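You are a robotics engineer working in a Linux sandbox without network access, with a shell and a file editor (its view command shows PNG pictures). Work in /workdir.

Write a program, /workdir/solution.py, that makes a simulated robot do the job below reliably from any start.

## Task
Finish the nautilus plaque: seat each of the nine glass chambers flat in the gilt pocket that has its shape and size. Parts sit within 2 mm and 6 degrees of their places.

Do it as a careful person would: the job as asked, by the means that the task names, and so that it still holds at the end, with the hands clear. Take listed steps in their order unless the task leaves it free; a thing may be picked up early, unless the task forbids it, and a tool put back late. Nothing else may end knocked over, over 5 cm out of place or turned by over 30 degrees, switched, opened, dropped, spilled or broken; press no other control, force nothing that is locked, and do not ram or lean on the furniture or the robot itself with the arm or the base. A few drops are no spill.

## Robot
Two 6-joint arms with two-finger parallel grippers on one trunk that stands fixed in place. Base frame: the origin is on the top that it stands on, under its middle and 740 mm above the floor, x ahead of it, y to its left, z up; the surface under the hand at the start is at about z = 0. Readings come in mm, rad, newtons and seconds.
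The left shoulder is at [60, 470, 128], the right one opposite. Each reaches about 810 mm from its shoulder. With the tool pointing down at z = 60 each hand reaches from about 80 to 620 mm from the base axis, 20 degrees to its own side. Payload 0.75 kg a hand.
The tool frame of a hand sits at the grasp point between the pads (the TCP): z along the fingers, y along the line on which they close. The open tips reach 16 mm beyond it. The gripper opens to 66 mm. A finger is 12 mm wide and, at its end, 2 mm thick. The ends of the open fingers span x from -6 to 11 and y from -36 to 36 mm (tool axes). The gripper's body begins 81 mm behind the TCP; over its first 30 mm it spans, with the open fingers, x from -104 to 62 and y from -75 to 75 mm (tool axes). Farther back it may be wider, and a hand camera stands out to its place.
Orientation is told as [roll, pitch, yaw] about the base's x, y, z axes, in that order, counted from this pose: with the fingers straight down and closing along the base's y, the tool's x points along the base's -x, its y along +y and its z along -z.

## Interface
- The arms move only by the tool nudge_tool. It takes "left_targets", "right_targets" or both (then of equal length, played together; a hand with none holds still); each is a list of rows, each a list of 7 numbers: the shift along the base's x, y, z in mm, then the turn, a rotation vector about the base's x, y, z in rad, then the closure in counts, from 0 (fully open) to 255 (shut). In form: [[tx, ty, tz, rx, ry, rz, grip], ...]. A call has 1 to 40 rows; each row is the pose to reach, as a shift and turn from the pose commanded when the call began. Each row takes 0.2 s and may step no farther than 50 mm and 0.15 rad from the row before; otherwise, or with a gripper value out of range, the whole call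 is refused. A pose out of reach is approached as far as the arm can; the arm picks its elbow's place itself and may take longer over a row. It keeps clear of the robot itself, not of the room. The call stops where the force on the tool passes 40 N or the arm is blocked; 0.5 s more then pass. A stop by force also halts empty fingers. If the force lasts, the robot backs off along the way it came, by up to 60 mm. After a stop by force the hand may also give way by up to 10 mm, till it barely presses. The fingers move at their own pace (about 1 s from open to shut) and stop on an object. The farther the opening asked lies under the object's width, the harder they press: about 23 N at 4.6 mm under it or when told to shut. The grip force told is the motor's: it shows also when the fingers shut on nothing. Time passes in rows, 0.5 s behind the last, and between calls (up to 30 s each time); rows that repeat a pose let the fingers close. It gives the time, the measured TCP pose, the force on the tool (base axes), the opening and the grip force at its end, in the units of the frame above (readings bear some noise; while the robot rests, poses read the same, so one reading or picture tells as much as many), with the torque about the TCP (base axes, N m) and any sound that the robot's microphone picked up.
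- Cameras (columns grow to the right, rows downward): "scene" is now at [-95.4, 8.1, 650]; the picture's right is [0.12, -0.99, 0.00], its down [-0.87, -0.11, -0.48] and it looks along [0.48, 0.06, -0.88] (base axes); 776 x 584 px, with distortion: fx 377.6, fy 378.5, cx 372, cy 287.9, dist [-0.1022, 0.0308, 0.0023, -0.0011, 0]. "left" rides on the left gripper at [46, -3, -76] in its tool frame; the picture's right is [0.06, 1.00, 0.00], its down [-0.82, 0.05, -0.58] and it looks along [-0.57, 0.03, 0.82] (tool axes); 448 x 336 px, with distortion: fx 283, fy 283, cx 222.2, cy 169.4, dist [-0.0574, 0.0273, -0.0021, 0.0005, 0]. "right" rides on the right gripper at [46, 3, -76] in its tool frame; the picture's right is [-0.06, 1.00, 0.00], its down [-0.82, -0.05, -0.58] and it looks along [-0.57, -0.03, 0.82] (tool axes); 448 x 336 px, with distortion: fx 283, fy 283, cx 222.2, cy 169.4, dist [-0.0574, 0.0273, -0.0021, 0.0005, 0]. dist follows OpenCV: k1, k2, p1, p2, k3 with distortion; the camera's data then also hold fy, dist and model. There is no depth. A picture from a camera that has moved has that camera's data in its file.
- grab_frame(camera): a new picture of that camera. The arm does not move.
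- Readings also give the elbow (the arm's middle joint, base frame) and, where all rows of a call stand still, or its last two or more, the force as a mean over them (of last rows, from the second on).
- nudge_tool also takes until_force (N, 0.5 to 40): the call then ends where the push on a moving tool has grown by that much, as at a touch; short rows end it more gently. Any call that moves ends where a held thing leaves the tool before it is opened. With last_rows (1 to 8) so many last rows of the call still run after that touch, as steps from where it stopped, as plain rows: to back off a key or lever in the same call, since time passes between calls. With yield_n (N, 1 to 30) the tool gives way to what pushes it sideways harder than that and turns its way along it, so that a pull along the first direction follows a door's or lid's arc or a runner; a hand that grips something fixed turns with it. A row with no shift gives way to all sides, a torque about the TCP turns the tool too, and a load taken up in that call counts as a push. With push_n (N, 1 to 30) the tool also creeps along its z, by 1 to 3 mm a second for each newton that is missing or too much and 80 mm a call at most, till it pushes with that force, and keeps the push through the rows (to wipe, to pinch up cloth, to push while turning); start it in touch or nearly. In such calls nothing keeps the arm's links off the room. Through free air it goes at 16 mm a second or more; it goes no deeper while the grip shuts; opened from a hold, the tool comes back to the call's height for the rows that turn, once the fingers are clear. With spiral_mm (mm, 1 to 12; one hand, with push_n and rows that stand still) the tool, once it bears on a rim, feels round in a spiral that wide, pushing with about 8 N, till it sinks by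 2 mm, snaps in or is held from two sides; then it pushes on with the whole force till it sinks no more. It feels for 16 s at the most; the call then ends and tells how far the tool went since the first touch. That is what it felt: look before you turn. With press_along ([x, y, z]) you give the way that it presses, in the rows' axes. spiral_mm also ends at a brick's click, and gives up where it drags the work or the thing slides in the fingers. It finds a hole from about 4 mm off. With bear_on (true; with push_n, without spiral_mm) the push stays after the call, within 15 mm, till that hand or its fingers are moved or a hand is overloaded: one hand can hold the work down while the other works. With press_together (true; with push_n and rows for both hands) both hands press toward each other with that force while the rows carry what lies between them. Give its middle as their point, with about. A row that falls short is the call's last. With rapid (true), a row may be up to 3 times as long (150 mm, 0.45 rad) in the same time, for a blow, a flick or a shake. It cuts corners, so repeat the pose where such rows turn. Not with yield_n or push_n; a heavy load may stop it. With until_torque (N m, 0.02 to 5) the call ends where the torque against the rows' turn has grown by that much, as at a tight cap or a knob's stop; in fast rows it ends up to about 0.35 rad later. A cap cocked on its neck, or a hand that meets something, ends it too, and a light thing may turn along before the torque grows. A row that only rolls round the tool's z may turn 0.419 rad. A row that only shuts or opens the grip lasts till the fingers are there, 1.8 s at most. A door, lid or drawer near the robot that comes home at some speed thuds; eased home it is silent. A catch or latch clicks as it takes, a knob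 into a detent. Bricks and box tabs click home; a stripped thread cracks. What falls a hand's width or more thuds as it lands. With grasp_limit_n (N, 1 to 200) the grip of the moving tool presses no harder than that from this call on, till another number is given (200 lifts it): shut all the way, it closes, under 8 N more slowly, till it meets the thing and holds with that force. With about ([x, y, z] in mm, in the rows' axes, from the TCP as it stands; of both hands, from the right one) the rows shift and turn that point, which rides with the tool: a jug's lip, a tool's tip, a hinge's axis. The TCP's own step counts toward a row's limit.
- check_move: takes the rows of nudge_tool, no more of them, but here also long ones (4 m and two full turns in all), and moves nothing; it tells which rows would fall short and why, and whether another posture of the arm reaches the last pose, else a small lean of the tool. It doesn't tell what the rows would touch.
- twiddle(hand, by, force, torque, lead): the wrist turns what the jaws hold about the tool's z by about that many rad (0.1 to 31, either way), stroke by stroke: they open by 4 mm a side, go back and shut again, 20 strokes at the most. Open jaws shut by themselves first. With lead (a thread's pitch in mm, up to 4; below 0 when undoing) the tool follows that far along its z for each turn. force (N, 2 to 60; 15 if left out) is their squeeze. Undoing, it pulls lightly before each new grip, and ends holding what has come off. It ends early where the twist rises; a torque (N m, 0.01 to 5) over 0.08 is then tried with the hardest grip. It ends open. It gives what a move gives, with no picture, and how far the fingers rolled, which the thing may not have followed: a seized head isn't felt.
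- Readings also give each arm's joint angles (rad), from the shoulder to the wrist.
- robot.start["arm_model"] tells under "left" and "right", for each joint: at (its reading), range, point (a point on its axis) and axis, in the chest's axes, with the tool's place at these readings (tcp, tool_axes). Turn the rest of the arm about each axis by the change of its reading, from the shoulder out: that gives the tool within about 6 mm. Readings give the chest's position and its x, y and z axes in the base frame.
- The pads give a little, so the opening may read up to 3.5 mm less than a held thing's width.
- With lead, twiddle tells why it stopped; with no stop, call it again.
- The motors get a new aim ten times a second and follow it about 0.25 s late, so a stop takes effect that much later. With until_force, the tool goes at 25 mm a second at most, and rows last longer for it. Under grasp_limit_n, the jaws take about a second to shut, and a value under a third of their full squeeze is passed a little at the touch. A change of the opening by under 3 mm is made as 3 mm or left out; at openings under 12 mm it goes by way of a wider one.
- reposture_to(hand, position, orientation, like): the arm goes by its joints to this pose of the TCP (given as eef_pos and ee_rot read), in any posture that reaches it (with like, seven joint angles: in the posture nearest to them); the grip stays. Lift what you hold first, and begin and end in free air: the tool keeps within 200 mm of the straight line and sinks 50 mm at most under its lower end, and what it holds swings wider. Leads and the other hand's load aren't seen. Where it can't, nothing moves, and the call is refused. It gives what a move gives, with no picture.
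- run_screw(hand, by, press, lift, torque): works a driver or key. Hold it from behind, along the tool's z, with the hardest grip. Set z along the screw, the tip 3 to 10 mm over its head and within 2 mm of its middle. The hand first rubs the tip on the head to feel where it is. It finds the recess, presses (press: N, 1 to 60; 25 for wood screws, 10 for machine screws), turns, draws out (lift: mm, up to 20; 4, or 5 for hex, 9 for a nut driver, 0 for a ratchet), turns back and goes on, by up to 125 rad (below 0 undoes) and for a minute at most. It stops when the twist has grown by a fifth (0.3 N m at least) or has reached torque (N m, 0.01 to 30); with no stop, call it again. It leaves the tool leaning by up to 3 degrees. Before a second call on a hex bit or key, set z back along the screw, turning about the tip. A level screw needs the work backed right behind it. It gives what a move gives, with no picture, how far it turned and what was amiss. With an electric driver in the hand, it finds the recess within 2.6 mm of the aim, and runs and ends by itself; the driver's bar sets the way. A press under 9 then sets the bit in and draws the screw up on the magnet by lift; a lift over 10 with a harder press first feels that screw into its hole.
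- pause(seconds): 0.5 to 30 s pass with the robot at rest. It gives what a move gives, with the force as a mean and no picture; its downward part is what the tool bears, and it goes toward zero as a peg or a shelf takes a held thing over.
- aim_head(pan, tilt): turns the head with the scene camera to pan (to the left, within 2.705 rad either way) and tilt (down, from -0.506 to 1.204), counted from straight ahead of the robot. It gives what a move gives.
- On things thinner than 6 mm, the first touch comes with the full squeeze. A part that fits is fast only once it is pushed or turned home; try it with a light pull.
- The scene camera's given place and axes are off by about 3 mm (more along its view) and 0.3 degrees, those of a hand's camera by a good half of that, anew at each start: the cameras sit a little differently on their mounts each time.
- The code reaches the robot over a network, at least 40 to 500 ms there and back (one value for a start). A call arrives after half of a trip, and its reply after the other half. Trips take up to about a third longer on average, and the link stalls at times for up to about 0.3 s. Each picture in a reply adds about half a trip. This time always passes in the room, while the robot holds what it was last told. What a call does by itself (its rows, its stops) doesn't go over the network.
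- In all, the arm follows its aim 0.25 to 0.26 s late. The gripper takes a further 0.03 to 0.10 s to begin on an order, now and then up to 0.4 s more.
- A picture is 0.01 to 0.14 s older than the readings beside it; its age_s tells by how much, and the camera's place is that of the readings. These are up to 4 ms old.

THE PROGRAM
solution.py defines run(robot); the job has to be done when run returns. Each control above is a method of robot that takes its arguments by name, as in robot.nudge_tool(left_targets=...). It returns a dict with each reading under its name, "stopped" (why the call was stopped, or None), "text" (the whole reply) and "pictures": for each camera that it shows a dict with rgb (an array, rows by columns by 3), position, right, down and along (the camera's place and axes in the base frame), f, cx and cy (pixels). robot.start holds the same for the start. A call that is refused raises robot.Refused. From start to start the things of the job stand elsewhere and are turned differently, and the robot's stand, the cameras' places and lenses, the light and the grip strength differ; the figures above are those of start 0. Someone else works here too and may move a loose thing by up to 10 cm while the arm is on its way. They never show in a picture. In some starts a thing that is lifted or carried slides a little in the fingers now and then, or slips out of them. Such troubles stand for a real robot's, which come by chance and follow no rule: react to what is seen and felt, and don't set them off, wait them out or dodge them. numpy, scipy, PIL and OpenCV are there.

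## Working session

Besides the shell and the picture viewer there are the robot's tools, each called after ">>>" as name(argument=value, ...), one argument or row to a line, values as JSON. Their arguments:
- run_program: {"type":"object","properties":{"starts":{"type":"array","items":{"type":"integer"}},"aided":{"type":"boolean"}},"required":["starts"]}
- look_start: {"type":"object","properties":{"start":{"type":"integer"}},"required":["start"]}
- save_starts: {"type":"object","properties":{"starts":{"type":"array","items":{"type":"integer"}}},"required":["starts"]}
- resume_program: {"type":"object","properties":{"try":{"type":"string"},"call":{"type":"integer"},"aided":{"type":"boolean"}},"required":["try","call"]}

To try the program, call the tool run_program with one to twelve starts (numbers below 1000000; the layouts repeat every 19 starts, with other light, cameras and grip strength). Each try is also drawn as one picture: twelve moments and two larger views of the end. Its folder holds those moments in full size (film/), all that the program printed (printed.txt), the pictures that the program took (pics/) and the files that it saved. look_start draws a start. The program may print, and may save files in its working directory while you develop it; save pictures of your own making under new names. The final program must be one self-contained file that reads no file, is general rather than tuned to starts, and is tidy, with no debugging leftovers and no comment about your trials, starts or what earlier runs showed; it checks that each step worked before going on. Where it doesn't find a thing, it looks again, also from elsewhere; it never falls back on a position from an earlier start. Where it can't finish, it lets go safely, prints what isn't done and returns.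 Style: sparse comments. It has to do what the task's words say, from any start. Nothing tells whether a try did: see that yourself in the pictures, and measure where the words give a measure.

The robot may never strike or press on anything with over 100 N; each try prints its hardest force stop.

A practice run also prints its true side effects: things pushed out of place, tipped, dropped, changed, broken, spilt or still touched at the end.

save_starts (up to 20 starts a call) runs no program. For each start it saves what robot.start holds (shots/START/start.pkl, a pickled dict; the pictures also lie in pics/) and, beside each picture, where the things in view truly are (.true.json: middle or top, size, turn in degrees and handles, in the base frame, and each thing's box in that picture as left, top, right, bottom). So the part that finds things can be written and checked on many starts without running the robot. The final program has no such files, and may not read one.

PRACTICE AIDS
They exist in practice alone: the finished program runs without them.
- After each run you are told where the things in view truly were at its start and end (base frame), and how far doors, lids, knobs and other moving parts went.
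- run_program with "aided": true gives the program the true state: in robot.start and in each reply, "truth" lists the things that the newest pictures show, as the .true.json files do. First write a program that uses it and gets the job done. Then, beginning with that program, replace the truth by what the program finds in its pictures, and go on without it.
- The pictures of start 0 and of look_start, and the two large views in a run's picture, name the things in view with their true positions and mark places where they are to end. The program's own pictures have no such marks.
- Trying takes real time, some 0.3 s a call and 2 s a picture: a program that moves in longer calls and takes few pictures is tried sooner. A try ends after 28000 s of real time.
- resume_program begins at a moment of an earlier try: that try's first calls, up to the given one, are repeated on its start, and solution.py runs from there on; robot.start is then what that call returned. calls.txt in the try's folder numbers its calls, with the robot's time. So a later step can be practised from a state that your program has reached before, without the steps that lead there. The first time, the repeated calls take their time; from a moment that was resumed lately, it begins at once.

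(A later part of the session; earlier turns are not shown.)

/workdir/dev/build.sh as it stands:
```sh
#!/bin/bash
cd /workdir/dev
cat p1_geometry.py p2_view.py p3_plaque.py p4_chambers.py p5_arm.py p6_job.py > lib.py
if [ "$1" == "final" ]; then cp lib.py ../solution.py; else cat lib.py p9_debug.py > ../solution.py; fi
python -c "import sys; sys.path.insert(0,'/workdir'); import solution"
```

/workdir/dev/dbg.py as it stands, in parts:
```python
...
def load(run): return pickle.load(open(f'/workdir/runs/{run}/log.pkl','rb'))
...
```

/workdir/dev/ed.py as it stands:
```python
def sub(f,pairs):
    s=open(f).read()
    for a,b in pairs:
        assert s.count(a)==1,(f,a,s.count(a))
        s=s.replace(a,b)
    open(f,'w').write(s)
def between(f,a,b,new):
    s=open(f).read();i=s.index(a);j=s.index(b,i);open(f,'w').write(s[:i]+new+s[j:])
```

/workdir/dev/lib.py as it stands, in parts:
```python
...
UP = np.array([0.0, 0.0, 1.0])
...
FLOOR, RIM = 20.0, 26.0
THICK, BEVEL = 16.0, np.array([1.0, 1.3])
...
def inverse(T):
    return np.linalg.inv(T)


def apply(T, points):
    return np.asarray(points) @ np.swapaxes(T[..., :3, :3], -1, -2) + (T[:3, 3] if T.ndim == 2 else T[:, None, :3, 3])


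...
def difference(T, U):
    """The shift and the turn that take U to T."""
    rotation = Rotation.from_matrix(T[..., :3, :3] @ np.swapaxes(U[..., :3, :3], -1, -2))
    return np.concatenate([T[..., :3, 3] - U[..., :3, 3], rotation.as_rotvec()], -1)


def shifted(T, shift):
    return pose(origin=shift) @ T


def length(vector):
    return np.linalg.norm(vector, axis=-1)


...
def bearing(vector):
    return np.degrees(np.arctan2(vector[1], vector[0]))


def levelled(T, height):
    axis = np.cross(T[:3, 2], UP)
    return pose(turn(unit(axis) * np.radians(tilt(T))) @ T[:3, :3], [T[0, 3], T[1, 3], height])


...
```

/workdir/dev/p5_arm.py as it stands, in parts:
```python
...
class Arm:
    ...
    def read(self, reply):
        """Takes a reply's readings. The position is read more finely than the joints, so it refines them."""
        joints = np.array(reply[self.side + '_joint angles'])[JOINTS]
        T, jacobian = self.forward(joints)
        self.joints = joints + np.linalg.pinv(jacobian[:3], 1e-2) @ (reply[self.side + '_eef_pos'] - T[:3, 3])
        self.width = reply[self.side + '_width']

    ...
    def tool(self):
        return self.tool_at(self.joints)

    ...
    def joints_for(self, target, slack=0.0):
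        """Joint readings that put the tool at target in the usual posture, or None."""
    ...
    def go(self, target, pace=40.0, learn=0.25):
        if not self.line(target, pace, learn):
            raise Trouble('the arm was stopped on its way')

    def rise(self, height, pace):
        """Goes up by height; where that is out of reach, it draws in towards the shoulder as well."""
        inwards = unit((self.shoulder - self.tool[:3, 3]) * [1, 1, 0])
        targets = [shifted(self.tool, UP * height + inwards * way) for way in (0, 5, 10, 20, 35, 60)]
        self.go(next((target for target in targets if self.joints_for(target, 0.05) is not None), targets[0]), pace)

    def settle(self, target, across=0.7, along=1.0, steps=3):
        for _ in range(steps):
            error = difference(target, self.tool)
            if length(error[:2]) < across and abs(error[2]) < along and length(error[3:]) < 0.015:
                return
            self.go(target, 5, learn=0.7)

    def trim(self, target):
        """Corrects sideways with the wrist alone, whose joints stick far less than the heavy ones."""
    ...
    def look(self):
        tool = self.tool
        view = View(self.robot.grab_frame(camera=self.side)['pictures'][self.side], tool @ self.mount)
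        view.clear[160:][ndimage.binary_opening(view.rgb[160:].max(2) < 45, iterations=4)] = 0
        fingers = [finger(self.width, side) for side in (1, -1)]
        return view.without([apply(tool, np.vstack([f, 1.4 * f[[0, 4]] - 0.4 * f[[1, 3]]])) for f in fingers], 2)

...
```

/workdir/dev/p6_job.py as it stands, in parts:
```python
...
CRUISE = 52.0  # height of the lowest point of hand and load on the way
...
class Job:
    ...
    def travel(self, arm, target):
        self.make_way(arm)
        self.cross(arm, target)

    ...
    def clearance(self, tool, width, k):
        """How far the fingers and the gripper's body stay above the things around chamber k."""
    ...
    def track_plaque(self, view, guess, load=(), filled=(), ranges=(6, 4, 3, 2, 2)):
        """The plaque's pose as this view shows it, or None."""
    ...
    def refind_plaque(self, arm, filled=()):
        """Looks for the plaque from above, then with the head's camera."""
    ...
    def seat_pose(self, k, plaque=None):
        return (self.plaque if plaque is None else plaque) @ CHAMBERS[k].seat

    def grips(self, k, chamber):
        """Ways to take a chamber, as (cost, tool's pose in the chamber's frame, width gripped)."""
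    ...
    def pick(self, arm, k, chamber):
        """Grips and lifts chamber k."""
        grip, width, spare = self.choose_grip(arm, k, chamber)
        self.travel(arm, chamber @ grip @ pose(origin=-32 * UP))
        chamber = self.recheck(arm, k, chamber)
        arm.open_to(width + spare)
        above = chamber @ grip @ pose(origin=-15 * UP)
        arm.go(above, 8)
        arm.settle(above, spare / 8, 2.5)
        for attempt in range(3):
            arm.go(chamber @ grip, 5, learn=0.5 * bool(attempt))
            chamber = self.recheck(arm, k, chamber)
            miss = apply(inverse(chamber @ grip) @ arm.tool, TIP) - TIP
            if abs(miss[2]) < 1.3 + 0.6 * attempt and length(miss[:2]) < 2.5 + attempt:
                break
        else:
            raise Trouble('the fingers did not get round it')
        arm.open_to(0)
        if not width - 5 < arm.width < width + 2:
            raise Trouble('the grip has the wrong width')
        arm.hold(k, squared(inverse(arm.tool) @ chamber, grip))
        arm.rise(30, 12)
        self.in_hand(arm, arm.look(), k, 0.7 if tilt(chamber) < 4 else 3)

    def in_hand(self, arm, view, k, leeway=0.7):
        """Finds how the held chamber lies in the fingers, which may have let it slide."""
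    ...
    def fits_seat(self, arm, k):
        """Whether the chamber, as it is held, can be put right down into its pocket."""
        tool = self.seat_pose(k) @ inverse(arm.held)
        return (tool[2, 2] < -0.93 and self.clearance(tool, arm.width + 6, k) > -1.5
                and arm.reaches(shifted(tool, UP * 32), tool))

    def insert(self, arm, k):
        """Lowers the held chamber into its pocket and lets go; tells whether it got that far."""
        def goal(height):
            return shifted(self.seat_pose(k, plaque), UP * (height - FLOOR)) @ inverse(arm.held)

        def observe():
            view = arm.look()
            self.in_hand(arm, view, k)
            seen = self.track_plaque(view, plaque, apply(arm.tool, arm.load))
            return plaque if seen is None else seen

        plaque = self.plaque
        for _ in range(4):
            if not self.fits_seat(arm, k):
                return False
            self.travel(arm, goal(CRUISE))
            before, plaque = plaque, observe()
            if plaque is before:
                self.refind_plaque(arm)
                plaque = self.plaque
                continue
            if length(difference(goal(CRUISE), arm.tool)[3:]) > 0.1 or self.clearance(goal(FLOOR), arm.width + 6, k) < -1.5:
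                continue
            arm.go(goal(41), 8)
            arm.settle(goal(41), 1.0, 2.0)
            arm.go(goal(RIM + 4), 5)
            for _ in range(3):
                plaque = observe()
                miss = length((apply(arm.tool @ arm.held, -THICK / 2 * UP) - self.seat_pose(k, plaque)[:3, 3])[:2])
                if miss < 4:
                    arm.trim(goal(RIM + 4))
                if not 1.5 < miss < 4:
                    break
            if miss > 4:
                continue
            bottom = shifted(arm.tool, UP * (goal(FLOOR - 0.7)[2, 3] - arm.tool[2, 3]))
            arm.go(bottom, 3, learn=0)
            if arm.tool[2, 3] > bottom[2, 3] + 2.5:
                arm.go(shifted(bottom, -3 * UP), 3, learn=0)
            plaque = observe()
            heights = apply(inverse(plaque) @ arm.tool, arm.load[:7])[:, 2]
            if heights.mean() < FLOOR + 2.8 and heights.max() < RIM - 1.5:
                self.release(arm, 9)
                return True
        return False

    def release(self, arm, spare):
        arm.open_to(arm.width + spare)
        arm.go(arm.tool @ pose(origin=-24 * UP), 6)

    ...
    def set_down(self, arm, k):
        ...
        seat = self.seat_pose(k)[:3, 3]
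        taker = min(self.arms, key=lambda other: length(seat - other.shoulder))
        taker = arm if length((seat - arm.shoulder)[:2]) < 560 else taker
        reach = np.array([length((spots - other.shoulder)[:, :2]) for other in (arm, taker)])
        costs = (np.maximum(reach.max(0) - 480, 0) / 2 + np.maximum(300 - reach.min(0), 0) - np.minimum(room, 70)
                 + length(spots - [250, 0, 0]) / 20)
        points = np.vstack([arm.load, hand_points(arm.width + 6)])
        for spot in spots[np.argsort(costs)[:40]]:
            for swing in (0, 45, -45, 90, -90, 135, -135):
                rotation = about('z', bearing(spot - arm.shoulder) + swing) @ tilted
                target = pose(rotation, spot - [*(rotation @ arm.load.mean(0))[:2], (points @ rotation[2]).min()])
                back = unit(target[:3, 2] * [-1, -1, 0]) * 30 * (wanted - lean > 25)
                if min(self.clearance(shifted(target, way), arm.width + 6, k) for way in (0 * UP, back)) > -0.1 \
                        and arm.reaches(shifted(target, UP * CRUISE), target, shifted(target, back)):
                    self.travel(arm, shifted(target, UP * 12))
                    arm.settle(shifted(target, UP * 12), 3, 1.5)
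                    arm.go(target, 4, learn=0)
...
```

```bash
cd /workdir/dev; cat dbg.py | head -40; ls ../shots | head -30; cat > t1.py <<'EOF'
from dbg import *
class R:
    Refused=Exception
    start=pickle.load(open('../shots/5/start.pkl','rb'))
    def check_move(s,**k): return {}
job=Job(R());arm=job.arms[1]
arm.offsets=np.radians([0,0.14,0.02,-0.03,-1.28,3.88]);arm.shift=np.array([-4.32,.56,.25])
PICS,LOG=load('018_start43')
job.plaque=levelled([l for l in LOG if l['kind']=='plaque' and l['n']<400][-1]['pose'],0);print(job.plaque[:3,3],bearing(job.plaque[:3,0]))
job.seated=set(range(7));k=7
ch=[l for l in LOG if l['kind']=='identify_call' and l['n']==392][0]['result'][1]
for cost,grip,w in job.grips(k,ch):
    if cost<2:
        t=job.seat_pose(k)@grip
        print(cost,grip[:3,0],arm.joints_for(t),arm.joints_for(shifted(t,32*UP)),arm.joints_for(t,.3),job.clearance(t,50,k),arm.joints_for(ch@grip,.3))
EOF
python t1.py
```

```text
from lib import *
import pickle,sys,time
sys.path.insert(0,'/workdir/tmp');from common import montage
np.set_printoptions(suppress=True,linewidth=200,precision=2)
SIZES=[(26,27),(29,37),(32,36),(41,33),(48,34),(38,43),(44,58),(50,52),(66,52)]
def tr(T,k):
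    for t in T or []:
        if t['name'].endswith('chamber') and tuple(int(v) for v in t['size'][:2])==SIZES[k]: return t
def truthpose(k,T):
    c=CHAMBERS[k];P=T@inverse(c.seat);o=inset(cell(k),2.52);return apply(P,[[*(o.min(0)+o.max(0))/2,FLOOR+8]])[0],bearing(P[:3,0])-90
def load(run): return pickle.load(open(f'/workdir/runs/{run}/log.pkl','rb'))
def unpack(PICS,p):
    v=View(PICS[p[0]]['pic'],p[1]);v.clear=np.unpackbits(p[2])[:v.clear.size].reshape(v.clear.shape).astype(np.float32);v.id=p[0];v.lowest=p[3] if len(p)>3 else -np.inf;return v
def overlay(v,k,T,z=2,half=70,like=False,text=''):
    im=v.rgb if not like else np.dstack([likeness(v,k)*255]*3)
    im=im*(.75+.25*v.clear[...,None])
    im=cv2.resize(im.astype(np.uint8),None,fx=z,fy=z,interpolation=cv2.INTER_CUBIC);uv=(v.project(apply(T,CHAMBERS[k].corners))+.5)*z-.5
    f=(inverse(T)@v.camera)[:3,3]@CHAMBERS[k].normals.T>CHAMBERS[k].depths
    for a,b,u,fa,fb,*_ in zip(*CHAMBER_EDGES):
        if f[fa] or f[fb]: cv2.circle(im,tuple(np.round((uv[a]+(uv[b]-uv[a])*u)*8).astype(int).tolist()),10,(255,0,0),-1,cv2.LINE_AA,3)
    c=np.round(uv.mean(0)).astype(int);h=half*z;im=np.pad(im,((h,h),(h,h),(0,0)));c=np.clip(c,0,[447*z,335*z]);im=im[c[1]:c[1]+2*h,c[0]:c[0]+2*h].copy()
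    cv2.putText(im,f'{v.id} {text}',(4,16),0,.55,(255,255,0),2);return im
def deg(d): return np.r_[d[:3],np.degrees(d[3:])]
0
1
10
11
12
13
14
15
16
17
18
2
3
4
5
6
7
8
9
[248.25  -4.4    0.  ] -0.22963999064852791
0.0 [-1.  0.  0.] [ 1.28  0.61  1.28  0.    1.27 -0.03] [ 1.28  0.58  1.22  0.    1.36 -0.03] [ 1.28  0.61  1.28  0.    1.27 -0.03] 3.000000000011287 [0.74 0.5  1.54 0.   1.11 2.99]
-0.45 [ 1. -0.  0.] None None [1.28 0.58 1.33 0.   1.25 3.12] 3.000000000011365 [ 0.74  0.53  1.5   0.    1.13 -0.15]
```

```bash
cd /workdir/dev; python -c "
import pickle;s=pickle.load(open('../shots/5/start.pkl','rb'));print(s['arm_model']['right']['range'],s['arm_model']['left']['range'])"; cd ../runs; for r in 018_start44 018_start41 018_start46 018_start43; do echo $r; grep -E "TROUBLE|stopped|SET_DOWN|examine failed|does not fit|INSERT False|REFIND|TEXT|REFUSED" $r/trace.txt | cut -c1-150 | head -12; done
```

```text
[[-3.05433, 3.05433], [-1.81514, 1.22173], [0.0, 0.0], [0.03491, 3.10669], [-3.05433, 3.05433], [-1.8326, 2.19911], [-3.05433, 3.05433]] [[-3.05433, 3.05433], [-1.81514, 1.22173], [0.0, 0.0], [0.03491, 3.10669], [-3.05433, 3.05433], [-1.8326, 2.19911], [-3.05433, 3.05433]]
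018_start44
[374 702s]  does not fit seat
[374 702s] INSERT False
[384 721s] SET_DOWN 
[449 842s]  does not fit seat
[449 842s] INSERT False
[460 860s] SET_DOWN 
018_start41
018_start46
[74 150s]  examine failed 1 [244. 172.  18.]
[123 239s]  examine failed 2 [170. 362.  18.]
[129 257s]  examine failed 2 [ 160. -238.   18.]
[133 270s]  examine failed 2 [244. 172.  18.]
018_start43
[374 813s]  does not fit seat
[374 813s] INSERT False
[384 837s] SET_DOWN 
[403 874s]  does not fit seat
[403 874s] INSERT False
[412 895s] SET_DOWN 
[431 931s]  does not fit seat
[431 931s] INSERT False
[440 951s] SET_DOWN 
[461 988s]  does not fit seat
[461 988s] INSERT False
[470 1008s] SET_DOWN 
```

```bash
cd /workdir/runs; grep -v -E "line True|plaque pic|settled|  check" 018_start46/trace.txt | awk '/done with 1/{f=1} /done with 2/{f=0} f' | cut -c1-200 | head -30; echo;  grep -v -E "line True|plaque pic|settled|  check" 018_start44/trace.txt | awk '/done with 6/{f=1} /done with 8/{f=0} f' | cut -c1-200 | head -40
```

```text
[115 222s] =========== done with 1 True
[123 239s]  examine failed 2 [170. 362.  18.]
[129 257s]  examine failed 2 [ 160. -238.   18.]
[133 270s]  examine failed 2 [244. 172.  18.]
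[136 278s] survey [244.  -5.] 0 {2: [[224.0, 396.0], [270.0, -180.0], [296.0, 234.0]], 3: [[166.0, -152.0], [306.0, 232.0], [176.0, 78.0]], 4: [[306.0, 232.0], [164.0, -154.0], [242.0, -334.0]], 5: [[
[148 299s]  identify pics [34, 35] [2, 3] [0.9, 0.91] (2, array([221.74, 411.15,   8.61]), 0.0, 'low', 0.6)
[149 299s]  grip left 2 [ 1. -0.  0.] [ 0.  0. -1.] 28.7 12
[154 310s]   recheck pic 36 [0.97] [-0.35  0.21  0.37 -0.   -0.03  0.46] tip [-0.81  0.37 32.54] T [228, 409, 8] 179.0 0
[158 316s]   recheck pic 37 [0.97] [ 0.17  0.37 -0.38  0.01 -0.02  0.27] tip [-0.7   0.33  2.01] T [228, 409, 8] 179.0 0
[159 317s]   shut 27.9
[161 319s]   in_hand pic 38 [0.95, 0.95] at [0.56 0.04 1.34] pitch -0.1 vs seat [-80.7  428.78  10.42   0.02   0.17 -90.55] 27.9 T [228, 409, 38] 179.0 0
[161 319s] PICK 
[167 332s]   in_hand pic 39 [0.76, 0.84] at [0.41 0.07 1.57] pitch -0.2 vs seat [-0.27  0.83 31.95  0.14  0.14 -0.18] 27.9 T [306, -13, 61] -91.0 0
[170 336s]   in_hand pic 40 [0.85, 0.85] at [0.31 0.19 1.85] pitch 0.2 vs seat [-1.89  0.39  9.44  0.42 -0.23 -0.25] 27.9 T [304, -15, 38] -91.0 0
[173 340s]    trimmed [-1.88 -0.02 -0.82  0.49  0.06 -0.24] -> [-0.59  1.49 -2.13  0.81 -0.24 -0.04] [-1.  0.  4. -7. -2.  4.]
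[174 340s]   in_hand pic 41 [0.83, 0.84] at [0.39 0.17 1.65] pitch 0.4 vs seat [-0.67  1.69  8.29  0.87 -0.55  0.  ] 27.9 T [305, -13, 37] -91.0 1
[175 342s]    trimmed [-0.76  1.19 -1.93  1.01 -0.31 -0.  ] -> [-0.04  0.01 -1.87  0.72 -0.57 -0.05] [ 0.  0. -1. -2. -6. -0.]
[176 342s]   in_hand pic 42 [0.84, 0.84] at [0.25 0.21 1.96] pitch 0.5 vs seat [ 0.04  0.45  8.05  0.72 -0.84 -0.14] 27.9 T [306, -14, 37] -91.0 1
[176 342s]    trimmed [-0.03  0.41 -2.13  0.86 -0.6  -0.13] -> [-0.03  0.41 -2.13  0.86 -0.6  -0.13] [0. 0. 0. 0. 0. 0.]
[179 346s]   in_hand pic 43 [0.77, 0.78] at [0.78 0.01 0.91] pitch 0.2 vs seat [ 0.59 -1.11  4.08  0.1  -0.97 -0.21] 27.9 T [306, -15, 32] -91.0 1
[183 349s]   in_hand pic 44 [0.81, 0.82] at [ 0.51 -0.01  1.34] pitch 0.1 vs seat [ 1.1   1.06 32.04 -0.04 -0.2   0.22] 27.9 T [307, -13, 60] -90.0 1
[187 354s]   in_hand pic 45 [0.85, 0.83] at [0.54 0.05 1.36] pitch 0.2 vs seat [-0.75 -1.16 11.89 -0.21 -0.46 -0.17] 27.9 T [305, -16, 40] -91.0 1
[189 357s]    trimmed [-0.73 -1.2   1.3  -0.02 -0.1  -0.26] -> [-0.04  0.11  0.89  0.42 -0.31  0.05] [ 0.  1. -1. -7.  5.  7.]
[192 361s]   in_hand pic 46 [0.84, 0.84] at [0.65 0.15 1.07] pitch 0.1 vs seat [-0.14 -0.8   3.22 -0.04 -0.88  0.16] 27.9 T [306, -15, 31] -90.0 2
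[196 364s]   in_hand pic 47 [0.81, 0.9] at [0.38 0.02 1.17] pitch -0.3 vs seat [ 0.71 -1.48 36.79 -0.97 -0.3   0.53] 27.9 T [307, -16, 65] -91.0 2
[202 372s]   in_hand pic 48 [0.88, 0.88] at [ 0.54 -0.07  0.92] pitch -0.0 vs seat [-1.26 -1.63 11.09 -0.04 -0.6  -0.15] 27.9 T [304, -16, 39] -91.0 2
[205 376s]    trimmed [-1.62 -1.86  0.96  0.07 -0.24 -0.08] -> [ 0.57  0.48  0.62  0.72 -0.92  0.14] [  0.  -0.   2. -16.   4.   7.]
[206 376s]   in_hand pic 49 [0.88, 0.87] at [ 0.61 -0.05  0.83] pitch 0.1 vs seat [ 0.63  0.69 10.77  0.79 -1.3  -0.18] 27.9 T [307, -14, 39] -91.0 2
[208 378s]    trimmed [ 0.71  0.37  0.44  0.99 -0.99 -0.21] -> [-0.39 -0.05  0.07  0.85 -0.62  0.05] [-0.  0.  0.  7. -0.  3.]
[210 381s]   in_hand pic 50 [0.89, 0.87] at [ 0.81 -0.    0.47] pitch -0.0 vs seat [-0.18 -0.4   1.07  0.12 -1.07 -0.12] 27.9 T [306, -15, 29] -91.0 2

[328 642s] =========== done with 6 True
[342 674s]  identify pics [83, 84] [7, 8] [0.84] (7, array([ 160.63, -336.68,   16.34]), 15.6, 'low', -0.8)
[362 674s]  grip right 7 [ 0.33 -0.94  0.  ] [ 0.  0. -1.] 38.6 12
[367 693s]   recheck pic 85 [0.9] [ 0.06 -0.78  0.17  0.36 -0.12  0.1 ] tip [-7.22 -1.29 32.05] T [152, -335, 15] -175.0 16
[371 698s]   recheck pic 86 [0.78] [-0.08  0.09 -0.14  0.35  0.    0.25] tip [-5.95 -2.83  0.18] T [152, -335, 15] -175.0 16
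[372 700s]   shut 38.5
[374 702s]   in_hand pic 87 [0.74, 0.74] at [-1.67 -6.23  2.37] pitch 3.6 vs seat [ -39.86 -297.5    14.65   14.59   -9.77  -83.23] 38.5 T [151, -337, 43] -175.0 15
[374 702s] PICK 
[374 702s]  does not fit seat
[374 702s] INSERT False
[384 721s] SET_DOWN 
[392 734s]  identify pics [89, 90] [7, 8] [0.74, 0.7] (7, array([ 426.14, -181.16,    7.87]), 0.0, 'low', -0.1)
[393 734s]  grip right 7 [-1.  0.  0.] [ 0.  0. -1.] 44.4 12
[396 745s]   recheck pic 91 [0.89] [-0.1   0.32  0.92 -0.04 -0.12  0.21] tip [ 0.44  0.   32.5 ] T [422, -173, 8] 129.0 0
[400 751s]   recheck pic 92 [0.79] [ 0.07  0.19 -0.13 -0.03  0.01 -0.19] tip [1.28 0.08 1.39] T [422, -173, 8] 129.0 0
[401 753s]   shut 43.7
[403 755s]   in_hand pic 93 [0.71, 0.71] at [1.27 0.06 0.83] pitch -0.0 vs seat [ 225.86 -140.97    7.86   -0.23   -0.36 -140.65] 43.7 T [422, -174, 36] 129.0 0
[403 755s] PICK 
[407 765s]   in_hand pic 94 [0.98, 0.98] at [1.34 0.18 0.73] pitch -0.3 vs seat [-1.47  1.13 31.45 -0.14  0.03 -0.15] 43.7 T [197, -46, 60] -90.0 0
[411 770s]   in_hand pic 95 [1.05, 1.05] at [1.4  0.2  0.59] pitch -0.4 vs seat [-0.28 -0.15  9.41 -0.25  0.05  0.2 ] 43.7 T [198, -47, 37] -90.0 0
[411 770s]    trimmed [-0.38  0.18 -0.83 -0.14 -0.    0.11] -> [-0.38  0.18 -0.83 -0.14 -0.    0.11] [0. 0. 0. 0. 0. 0.]
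[413 773s]   in_hand pic 96 [1.07, 1.07] at [1.42 0.18 0.44] pitch -0.4 vs seat [-0.17  0.24  0.19 -0.31  0.14  0.05] 43.7 T [198, -46, 28] -90.0 0
[415 777s] INSERT True
[422 788s]  seated? 7 [97, 98] [1.0] [-0.03  0.66 -0.26  0.43  0.81  0.05] T [198, -46, 28] -90.0 0
[422 788s] INSPECT [0, 1, 2, 3, 4, 5, 6, 7]
[422 788s] =========== done with 7 True
[429 807s]  identify pics [99, 100] [8] [0.81] (8, array([304.64, 308.81,  16.6 ]), 24.2, 'low', -1.0)
[430 807s]  grip left 8 [ 1. -0.  0.] [ 0.  0. -1.] 48.4 12
[433 815s]   recheck pic 101 [1.01] [-1.12 -0.01  0.36 -1.85  0.17 -0.48] tip [-0.57  0.65 32.23] T [319, 316, 14] 30.0 26
[437 821s]   recheck pic 102 [1.04] [ 0.22 -0.43 -0.24  0.23 -0.09  0.16] tip [-0.52 -0.69 -0.55] T [319, 316, 14] 30.0 26
[438 823s]   shut 47.7
[440 825s]   in_hand pic 103 [0.99, 0.98] at [ 0.64  0.5  -0.8 ] pitch 0.6 vs seat [105.16 392.9   17.68 -15.36  26.94 120.03] 47.7 T [319, 316, 43] 30.0 25
[440 825s] PICK 
[445 837s]   in_hand pic 104 [0.79, 0.82] at [ 0.68  0.35 -0.9 ] pitch 0.8 vs seat [-0.74 -0.99 31.88  0.12  0.1   0.67] 47.7 T [198, -97, 59] -89.0 1
[449 842s]   in_hand pic 105 [0.79, 0.79] at [ 4.7   1.4  -4.11] pitch 2.2 vs seat [-0.82  4.81  9.4  -0.87 -0.28 -0.35] 47.7 T [199, -95, 34] -90.0 1
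[449 842s]  does not fit seat
[449 842s] INSERT False
[460 860s] SET_DOWN 
[468 872s]  identify pics [107, 108] [8] [0.92, 0.93] (8, array([116.85,  -1.57,   7.92]), 0.0, 'low', -0.1)
[469 872s]  grip left 8 [ 1. -0.  0.] [ 0.  0. -1.] 48.4 12
```

```bash
cd /workdir/runs; grep -E "^\[(17[5-9]|18[0-1]|18[89]|19[0-3]|20[89]|21[0-2]) " 018_start46/trace.txt | cut -c1-200; grep -E "^\[(44[4-9]) " 018_start44/trace.txt | cut -c1-200
```

```text
[175 342s]    trimmed [-0.76  1.19 -1.93  1.01 -0.31 -0.  ] -> [-0.04  0.01 -1.87  0.72 -0.57 -0.05] [ 0.  0. -1. -2. -6. -0.]
[176 342s]   in_hand pic 42 [0.84, 0.84] at [0.25 0.21 1.96] pitch 0.5 vs seat [ 0.04  0.45  8.05  0.72 -0.84 -0.14] 27.9 T [306, -14, 37] -91.0 1
[176 342s]    plaque pic 42 114 0.94 [ 0.02 -0.3  -0.05  0.   -0.01 -0.01]
[176 342s]    trimmed [-0.03  0.41 -2.13  0.86 -0.6  -0.13] -> [-0.03  0.41 -2.13  0.86 -0.6  -0.13] [0. 0. 0. 0. 0. 0.]
[177 344s]    line True 3 0 [ 0.54 -1.29  3.72 -0.32 -0.39 -0.09] [3.5, -6.2, 8.9]
[178 346s]    line True 3 0 [ 0.54 -1.19  6.53 -0.38 -0.31 -0.09] [1.1, -3.2, 11.8]
[179 346s]   in_hand pic 43 [0.77, 0.78] at [0.78 0.01 0.91] pitch 0.2 vs seat [ 0.59 -1.11  4.08  0.1  -0.97 -0.21] 27.9 T [306, -15, 32] -91.0 1
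[179 346s]    plaque pic 43 100 0.9 [ 0.21  0.05  0.13  0.03 -0.   -0.02]
[181 348s]    line True 20 0.25 [ 0.92 -0.36  0.28 -0.3  -0.16  0.01] [0.8, -1.3, -7.4]
[189 357s]    trimmed [-0.73 -1.2   1.3  -0.02 -0.1  -0.26] -> [-0.04  0.11  0.89  0.42 -0.31  0.05] [ 0.  1. -1. -7.  5.  7.]
[190 359s]    line True 3 0 [ 0.24 -1.11  3.48 -0.34 -0.05 -0.21] [3.0, -5.9, 11.0]
[191 361s]    line True 3 0 [ 0.05 -1.    6.06 -0.28 -0.25 -0.07] [2.8, -4.6, 13.1]
[192 361s]   in_hand pic 46 [0.84, 0.84] at [0.65 0.15 1.07] pitch 0.1 vs seat [-0.14 -0.8   3.22 -0.04 -0.88  0.16] 27.9 T [306, -15, 31] -90.0 2
[192 361s]    plaque pic 46 100 0.88 [-0.16 -0.13  0.01  0.02  0.13 -0.05]
[208 378s]    trimmed [ 0.71  0.37  0.44  0.99 -0.99 -0.21] -> [-0.39 -0.05  0.07  0.85 -0.62  0.05] [-0.  0.  0.  7. -0.  3.]
[209 381s]    line True 3 0 [ 0.25 -0.4   1.04 -0.41 -0.19  0.19] [0.0, -0.8, 5.8]
[210 381s]   in_hand pic 50 [0.89, 0.87] at [ 0.81 -0.    0.47] pitch -0.0 vs seat [-0.18 -0.4   1.07  0.12 -1.07 -0.12] 27.9 T [306, -15, 29] -91.0 2
[210 381s]    plaque pic 50 101 0.92 [-0.09  0.15  0.04  0.12  0.12  0.  ]
[212 385s]    line True 6 0.25 [ 0.16 -0.51 -0.61  0.04 -0.22 -0.1 ] [0.6, 0.0, -6.1]
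[212 385s] INSERT True
[444 837s]    line True 30 0.25 [-0.48 -1.03 -0.25  0.26  0.3   0.3 ] [-4.6, 21.1, -3.5]
[445 837s]   in_hand pic 104 [0.79, 0.82] at [ 0.68  0.35 -0.9 ] pitch 0.8 vs seat [-0.74 -0.99 31.88  0.12  0.1   0.67] 47.7 T [198, -97, 59] -89.0 1
[445 837s]    plaque pic 104 76 0.93 [ 0.74  0.82  0.49 -0.05  0.   -0.01]
[446 839s]    line True 8 0.25 [ 1.95  2.19 -0.51  0.24 -0.17 -0.12] [4.4, -20.0, -0.7]
[447 840s]    line True 5 0.7 [-0.59  0.46  0.9  -0.05 -0.05 -0.23] [-3.7, 19.4, -2.8]
[447 840s]    settled [-0.59  0.46  0.9  -0.05 -0.05 -0.23]
[448 842s]    line True 5 0.25 [-0.6   0.58 -4.45  0.46  0.07  0.01] [-5.4, 18.8, -2.6]
[449 842s]   in_hand pic 105 [0.79, 0.79] at [ 4.7   1.4  -4.11] pitch 2.2 vs seat [-0.82  4.81  9.4  -0.87 -0.28 -0.35] 47.7 T [199, -95, 34] -90.0 1
[449 842s]    plaque pic 105 74 0.97 [-0.05  0.04 -0.04  0.05  0.01 -0.2 ]
[449 842s]  does not fit seat
[449 842s] INSERT False
```

```bash
cd /workdir/runs; cat > ../dev/ins.py <<'EOF'
# prints the final descents of runs
import sys,re
for r in sys.argv[1:]:
    L=open(f'/workdir/runs/{r}/trace.txt').read().splitlines();print(r);last=None;lines=[]
    for l in L:
        if 'in_hand' in l:
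            v=re.search(r'vs seat \[(.*?)\]',l).group(1).split();v=[float(x) for x in v]
            if lines and last: print('  from %5.1f %5.1f %5.1f'%tuple(last[:3]),'->','%5.1f %5.1f %5.1f'%tuple(v[:3]),'tilt %4.1f %4.1f %4.1f'%tuple(v[3:]),'|',' ; '.join(lines),l.split(' T ')[-1])
            last=v;lines=[]
        m=re.search(r'line (\w+) 3 0 \[(.*?)\] \[(.*?)\]',l)
        if m: lines.append(' '.join('%.1f'%float(x) for x in m.group(2).split()[:3])+' F '+m.group(3).replace(',',''))
EOF
python ../dev/ins.py 018_start46 018_start44 018_start41 018_start43 | cut -c1-170
```

```text
018_start46
  from   0.6   1.0  10.4 ->  -1.2   0.4   0.8 tilt -0.2 -0.0  0.6 | 0.5 0.3 0.5 F 0.1 0.6 2.7 [267, -41, 29] -90.0 2
  from  -1.1   0.0  11.3 ->   0.3   0.1   0.4 tilt  0.7 -1.6 -0.4 | 0.4 0.5 3.4 F 2.1 4.3 4.2 ; 0.6 0.5 3.3 F 2.7 4.5 14.0 [292, -37, 28] -90.0 2
  from   0.0   0.5   8.1 ->   0.6  -1.1   4.1 tilt  0.1 -1.0 -0.2 | 0.5 -1.3 3.7 F 3.5 -6.2 8.9 ; 0.5 -1.2 6.5 F 1.1 -3.2 11.8 [306, -15, 32] -91.0 1
  from  -0.8  -1.2  11.9 ->  -0.1  -0.8   3.2 tilt -0.0 -0.9  0.2 | 0.2 -1.1 3.5 F 3.0 -5.9 11.0 ; 0.1 -1.0 6.1 F 2.8 -4.6 13.1 [306, -15, 31] -90.0 2
  from   0.6   0.7  10.8 ->  -0.2  -0.4   1.1 tilt  0.1 -1.1 -0.1 | 0.2 -0.4 1.0 F 0.0 -0.8 5.8 [306, -15, 29] -91.0 2
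  from  -0.4   0.1  11.1 ->  -0.4  -0.2  -0.1 tilt  0.6 -0.3 -1.7 | 0.4 0.2 0.8 F 1.6 2.7 6.2 [307, 20, 28] -90.0 0
  from   0.0   0.2   9.4 ->   0.3  -0.6   0.5 tilt  0.3  0.1  0.2 | 0.5 -0.5 0.8 F 1.1 -2.5 3.8 [291, 42, 28] -90.0 0
  from   0.3   0.1   9.7 ->  -0.5   0.2  -0.1 tilt -0.1 -0.2  0.1 | -0.2 -0.3 0.3 F 1.1 3.2 7.7 [248, 51, 28] -90.0 0
  from   1.1   0.6  10.3 ->   0.3  -0.5   0.4 tilt -0.2  0.3 -0.1 | 0.5 -0.1 1.2 F 1.7 -1.2 3.6 [216, 41, 29] -90.0 1
  from   0.5   0.2   9.5 ->  -0.2  -0.5  -0.1 tilt  0.6 -0.2  0.3 | -0.2 -0.3 0.8 F 0.4 3.0 6.1 [199, 3, 28] -90.0 1
  from   0.0  -1.1  10.4 ->  -0.1  -1.0   2.7 tilt -0.4 -0.3  0.8 | 0.0 -1.1 4.0 F 0.2 -2.9 9.9 ; 0.0 -1.0 6.5 F 0.3 -2.3 15.0 [199, -46, 32] -90.0 2
  from  -0.0  -1.0  10.4 ->  -0.1   0.3  -0.5 tilt -0.3 -0.4  0.4 | 0.3 0.7 0.6 F 0.1 3.1 5.6 [199, -45, 28] -90.0 1
018_start44
  from   0.5   1.1  12.9 ->   0.6  -0.8   4.2 tilt -0.6  0.5  0.6 | 0.1 0.0 4.9 F 1.4 -8.8 12.2 ; -0.0 0.0 7.8 F -6.2 20.1 9.5 [268, -93, 32] -90.0 1
  from   0.5   0.1  13.6 ->  -1.0   0.5   1.0 tilt  0.1  0.3  0.2 | -0.5 0.2 1.4 F 3.0 -14.3 10.3 [267, -92, 28] -90.0 1
  from   0.0  -0.3  10.5 ->   0.5  -0.1   1.4 tilt  0.5 -0.4 -0.4 | 0.6 -0.1 1.9 F 0.2 0.8 6.5 [293, -87, 29] -90.0 0
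  from  -0.1   1.2   7.2 ->   0.1  -0.1   1.6 tilt -0.9  0.2  0.3 | -0.3 1.8 1.3 F 5.1 -7.4 11.3 [306, -64, 30] -90.0 1
  from  -0.0   1.1  11.3 ->  -0.2   0.8   0.6 tilt  0.3 -0.0  0.2 | -0.3 0.1 1.0 F 0.1 1.3 3.8 [307, -29, 29] -90.0 0
  from  -0.4   0.5  10.8 ->  -0.5  -0.3  -0.0 tilt  0.1  0.0 -0.1 | -0.2 -0.4 1.4 F 0.0 -0.3 7.2 [291, -8, 29] -90.0 1
  from   0.5  -0.2   9.5 ->   0.1  -0.0   0.2 tilt  0.2  0.2  0.0 | 0.4 0.3 0.2 F -0.6 0.6 5.1 [249, 1, 28] -90.0 0
  from  -0.8   0.6  10.1 ->   0.5  -0.4   0.3 tilt -0.0 -0.2  0.1 | 0.6 -0.5 4.4 F -1.4 5.7 9.7 ; 0.2 -0.5 3.8 F 0.5 -0.3 10.7 [216, -9, 28] -90.0 0
  from  -0.3  -0.1   9.4 ->  -0.2   0.2   0.2 tilt -0.3  0.1  0.1 | 0.2 0.1 0.5 F 0.7 0.8 5.7 [198, -46, 28] -90.0 0
  from   1.1   0.7  10.3 ->   0.6  -0.4   0.9 tilt  0.1  0.6  0.3 | 0.9 -0.8 1.1 F -1.7 3.3 4.7 [200, -95, 28] -90.0 1
018_start41
  from  -0.1   1.6   6.3 ->  -0.9   0.6   0.4 tilt -0.1  0.2  0.2 | -1.6 0.1 1.1 F -5.1 11.5 3.5 [267, -41, 28] -90.0 0
  from  -0.8  -0.7   8.0 ->  -0.5  -0.1   1.9 tilt  1.2 -1.3 -0.4 | -0.3 0.2 1.7 F 0.1 0.3 3.1 [292, -37, 30] -90.0 3
  from   0.4  -0.9  11.6 ->   0.3  -1.0   4.0 tilt -0.1 -0.4 -0.1 | 0.2 -0.9 4.1 F 3.3 -8.7 11.5 ; 0.2 -0.7 6.9 F 1.1 -2.3 14.6 [306, -16, 32] -91.0 1
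  from  -0.4   1.6   9.5 ->  -0.1   0.6  -0.3 tilt  0.8 -0.2 -0.2 | 0.5 0.2 -0.2 F -4.5 9.7 2.6 [305, -14, 28] -90.0 1
  from   0.1  -0.4  10.0 ->   0.4  -0.1   0.2 tilt -0.4 -0.1  0.2 | 0.1 0.8 0.0 F -2.5 -3.4 4.9 [307, 20, 28] -90.0 0
  from  -0.3   0.5  11.7 ->  -0.4   0.8   0.4 tilt  0.2  0.0  0.2 | 0.0 0.2 0.9 F 0.5 -2.1 4.1 [291, 43, 29] -90.0 1
  from  -1.1   0.9   9.2 ->   0.4  -0.5   0.3 tilt -0.2 -0.2 -0.4 | 0.5 -0.1 0.7 F 0.2 2.8 6.4 [249, 50, 29] -90.0 1
  from   0.6   0.1  10.4 ->   0.2  -0.3   0.1 tilt  0.4 -0.3  0.1 | -0.1 -0.2 0.7 F 0.9 -0.1 6.4 [215, 41, 28] -90.0 0
  from   0.2   0.7   8.1 ->   0.9   3.5   5.9 tilt  1.2 -0.8  0.2 | 0.6 2.5 6.3 F 1.5 1.7 10.8 ; 0.7 3.2 9.4 F 0.6 0.8 15.6 [200, 7, 34] -90.0 2
  from  -0.7  -0.4   9.8 ->   0.1   0.9   4.2 tilt  0.4 -0.3 -0.1 | 0.4 1.5 4.9 F -0.7 -5.1 10.7 ; 0.3 1.2 7.5 F -1.7 -1.7 15.0 [199, 4, 32] -90.0 1
  from  -0.4  -0.2   8.2 ->  -0.0   0.4   1.3 tilt  0.6  0.6  0.1 | 0.4 0.4 1.6 F 0.1 0.4 3.4 [199, 4, 29] -90.0 1
  from  -0.1   1.6   6.8 ->   0.1  -0.1   1.4 tilt -0.0  0.5  0.3 | 0.3 0.3 2.4 F 0.2 -3.5 3.9 [199, -45, 30] -90.0 1
018_start43
  from   0.3   0.2  10.5 ->   0.5   0.4  -0.2 tilt -0.2  0.3 -0.4 | -0.1 0.1 0.8 F 1.7 -5.9 6.7 [268, -42, 28] -90.0 1
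  from  -0.1  -0.1   9.2 ->  -0.3  -0.1   0.8 tilt  0.1 -0.1  0.1 | 0.2 0.2 4.7 F -1.1 -3.4 10.9 ; 0.2 0.2 4.4 F -2.9 -4.9 9.7 [292, -37, 28] -90.0 2
  from  -0.2  -0.7   9.5 ->  -0.3  -1.4   2.4 tilt -0.1 -0.2 -0.2 | -0.7 0.0 1.3 F 1.6 -1.5 4.7 [306, -15, 29] -90.0 1
  from   0.7   0.1  11.3 ->  -0.0  -1.0   1.0 tilt  0.4  0.2  0.6 | 0.3 -0.3 1.0 F 1.6 2.4 4.0 [306, 19, 29] -90.0 1
  from  -0.3   0.2  10.7 ->   0.2   0.1  -0.4 tilt  0.1  0.5 -0.8 | 0.5 1.0 0.6 F 1.3 -1.3 6.8 [291, 42, 28] -90.0 0
  from   0.4  -0.4  10.0 ->  -0.5  -0.2   1.0 tilt -0.1  0.9 -0.2 | -0.0 0.8 1.8 F 1.8 3.0 5.2 [248, 51, 29] -90.0 1
  from   1.0  -0.1  11.0 ->   0.2  -0.2   1.0 tilt -0.2  0.2  0.1 | 1.3 0.3 1.7 F 0.6 -1.2 3.0 [216, 41, 29] -90.0 1
  from  -0.1  -0.5  10.2 ->   0.3  -0.5   0.5 tilt -2.4 -0.6  0.2 | 0.1 -0.8 3.7 F 0.7 -2.6 9.1 ; 0.2 -0.2 4.0 F -0.6 -1.8 11.4 [199, -46, 29] -90.0 3
```

```bash
cd /workdir/dev; cat ov.py; python ov.py 018_start44 104,105 3 110 2
```

```text
from dbg import *
run=sys.argv[1];ids=[int(a) for a in sys.argv[2].split(',')];z=int(sys.argv[3]) if len(sys.argv)>3 else 3;half=int(sys.argv[4]) if len(sys.argv)>4 else 60
cols=int(sys.argv[5]) if len(sys.argv)>5 else 4
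PICS,LOG=load(run);ims=[]
for i in ids:
    L=[l for l in LOG if 'k' in l and any(p[0]==i for p in l['views'])]
    if not L:
        im=cv2.resize(np.asarray(PICS[i]['pic']['rgb']),(2*z*half,int(1.5*z*half)));ims.append(np.pad(im,((0,2*z*half-im.shape[0]),(0,0),(0,0))));continue
    l=max(L,key=lambda l:l['score']);p=[p for p in l['views'] if p[0]==i][0]
    ims.append(overlay(unpack(PICS,p),l['k'],l['pose'],z,half,text=f"{l['kind']} k{l['k']} {l['score']:.2f}"))
    t=tr(PICS[i]['truth'],l['k']);c,yaw=truthpose(l['k'],l['pose'])
    print(i,l['kind'],l['k'],'est',c,round(yaw,1),round(float(tilt(l['pose'])),1),'truth',t and (t['centre'],t['yaw'],t.get('tilt')))
montage(ims,cols,'m1.png')
104 fit_held 8 est [198.76 -98.27  59.53] -89.5 0.5 truth ([198.0, -97.0, 59.0], -89.0, 1)
105 fit_held 8 est [199.05 -91.57  37.61] -90.3 0.9 truth ([199.0, -95.0, 34.0], -90.0, 1)
```

View /workdir/dev/m1.png

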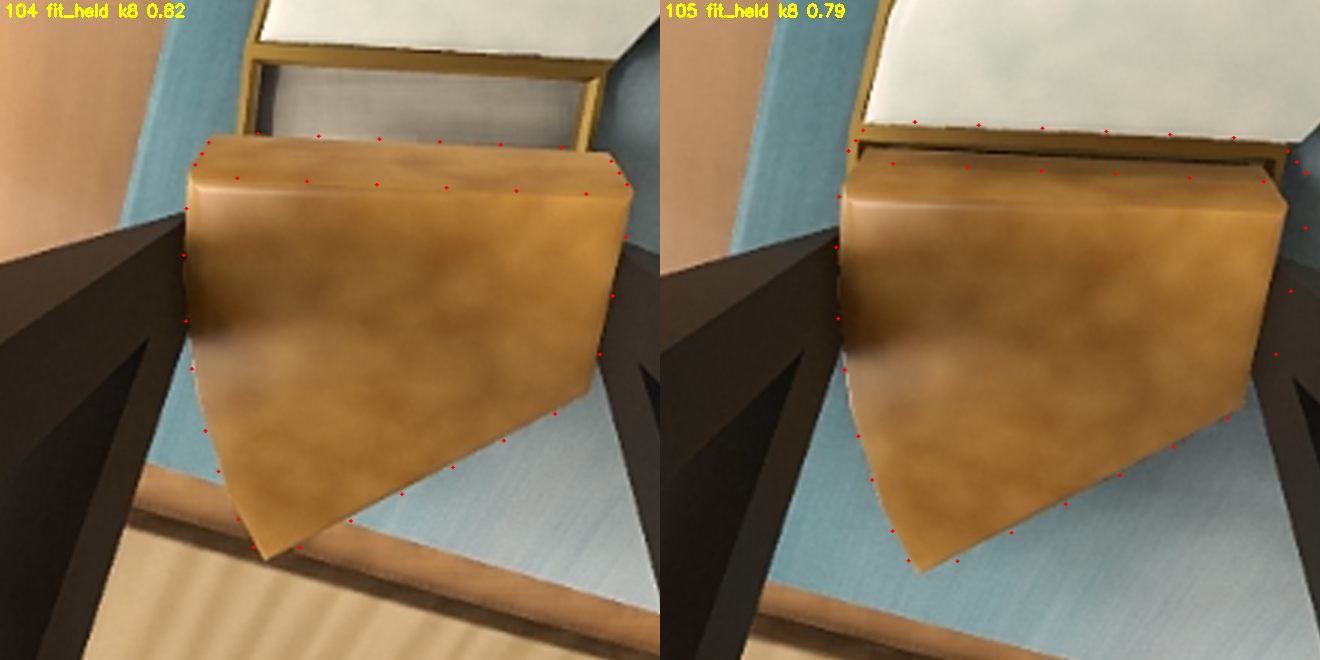

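```bash
cd /workdir/dev; cat t_hand.py; python mkset.py 018_start44 018_start46 018_start41 018_start43 2>&1 | cut -c1-40; grep -n "def fit_held" -A 12 p4_chambers.py | head -3
```

```text
from dbg import *
import glob,lib
def flat_truth(h):
    k,t=h['k'],h['t'];T=pose(about('z',t['yaw']+90))@CHAMBERS[k].seat;return shifted(T,t['centre']+h['off']-truthpose(k,T)[0])
def test(files='sets/*.pkl',show=True):
    rng=np.random.default_rng(0);ims=[];E={'in_hand':[],'recheck':[]}
    for f in sorted(glob.glob(files)):
      for h in pickle.load(open(f,'rb'))[0]:
        if h['t']['tilt']>1: continue
        k=h['k'];v=View(h['pic'],h['cam']);v.id=h['id'];v.lowest=h['lowest'];tool=h['tool'];T=flat_truth(h)
        if length(T[:3,3]-h['prior'][:3,3])>12: continue
        if h['kind']=='in_hand':
            held=squared(inverse(tool)@T);P,s=lib.fit_held(v,k,tool,moved(held,np.r_[rng.normal()*1.2,0,rng.normal()*.7,0,0,0]),.7)
        else: P,s=lib.fit_lying(v,k,moved(T,np.r_[rng.normal(size=3)*.8,0,0,rng.normal()*.01]))
        e=deg(difference(inverse(tool)@P,inverse(tool)@T));E[h['kind']].append(np.r_[e,s])
        if show and (abs(e[:3]).max()>2.3 or abs(e[3:]).max()>3.5 or s<.55):
            print(h['run'],h['id'],h['kind'],k,e,'%.2f'%s);ims.append(overlay(v,k,P,2,95,text='%s %.2f'%(h['run'][:3],s)))
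    for n,e in E.items(): e=np.array(e);print(n,len(e),'mean',e.mean(0),'sd',e.std(0),'minscore %.2f'%e[:,6].min())
    if ims: montage(ims[:12],4,'m1.png')
if __name__=='__main__': test(*sys.argv[1:2])
018_start44 65 11 18 {'left': array([-0.
018_start46 66 9 19 {'left': array([-2.9
018_start41 64 9 18 {'left': array([-5.0
018_start43 67 21 24 {'left': array([ 0.
182:def fit_held(view, k, tool, held, leeway):
183-    """The pose and score of a held chamber, which may have slid or turned between the pads."""
184-    fits = []
```

```bash
cd /workdir/dev; cat > e1.py <<'EOF'
from ed import *
between('p6_job.py','    def insert(self, arm, k):','    def release(','''    def insert(self, arm, k):
        """Lowers the held chamber into its pocket and lets go; tells whether it got that far."""
        def goal(height):
            return shifted(self.seat_pose(k, plaque), UP * (height - FLOOR)) @ inverse(arm.held)

        def observe():
            view = arm.look()
            self.in_hand(arm, view, k)
            seen = self.track_plaque(view, plaque, apply(arm.tool, arm.load))
            return plaque if seen is None else seen

        def miss():
            return length((apply(arm.tool @ arm.held, -THICK / 2 * UP) - self.seat_pose(k, plaque)[:3, 3])[:2])

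        plaque = self.plaque
        for _ in range(4):
            if not self.fits_seat(arm, k):
                return False
            self.travel(arm, goal(CRUISE))
            before, plaque = plaque, observe()
            if plaque is before:
                self.refind_plaque(arm)
                plaque = self.plaque
                continue
            if length(difference(goal(CRUISE), arm.tool)[3:]) > 0.1 or self.clearance(goal(FLOOR), arm.width + 6, k) < -1.5:
                continue
            arm.go(goal(41), 8)
            arm.settle(goal(41), 1.0, 2.0)
            arm.go(goal(RIM + 4), 5)
            plaque = observe()
            if 1.5 < miss() < 4:
                arm.trim(goal(RIM + 4))
                plaque = observe()
            for _ in range(3):
                if miss() > 4:
                    break
                arm.trim(goal(apply(inverse(plaque) @ arm.tool, arm.load[:7])[:, 2].mean()))
                bottom = shifted(arm.tool, UP * (goal(FLOOR - 0.7)[2, 3] - arm.tool[2, 3]))
                arm.go(bottom, 3, learn=0)
                if arm.tool[2, 3] > bottom[2, 3] + 2.5:
                    arm.go(shifted(bottom, -3 * UP), 3, learn=0)
                plaque = observe()
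                heights = apply(inverse(plaque) @ arm.tool, arm.load[:7])[:, 2]
                if heights.mean() < FLOOR + 2.8 and heights.max() < RIM - 1.5:
                    self.release(arm, 9)
                    return True
        return False

''')
sub('p6_job.py',[("for swing in (0, 45, -45, 90, -90, 135, -135):","for swing in (60, -60, 0, 120, -120):"),
("""        arm.rise(30, 12)
""","""        self.spots = {j: [spot for spot in spots if length((spot - chamber[:3, 3])[:2]) > 22] for j, spots in self.spots.items()}
        arm.rise(30, 12)
""")])
EOF
python e1.py; ./build.sh
```

```text
(no output)
```

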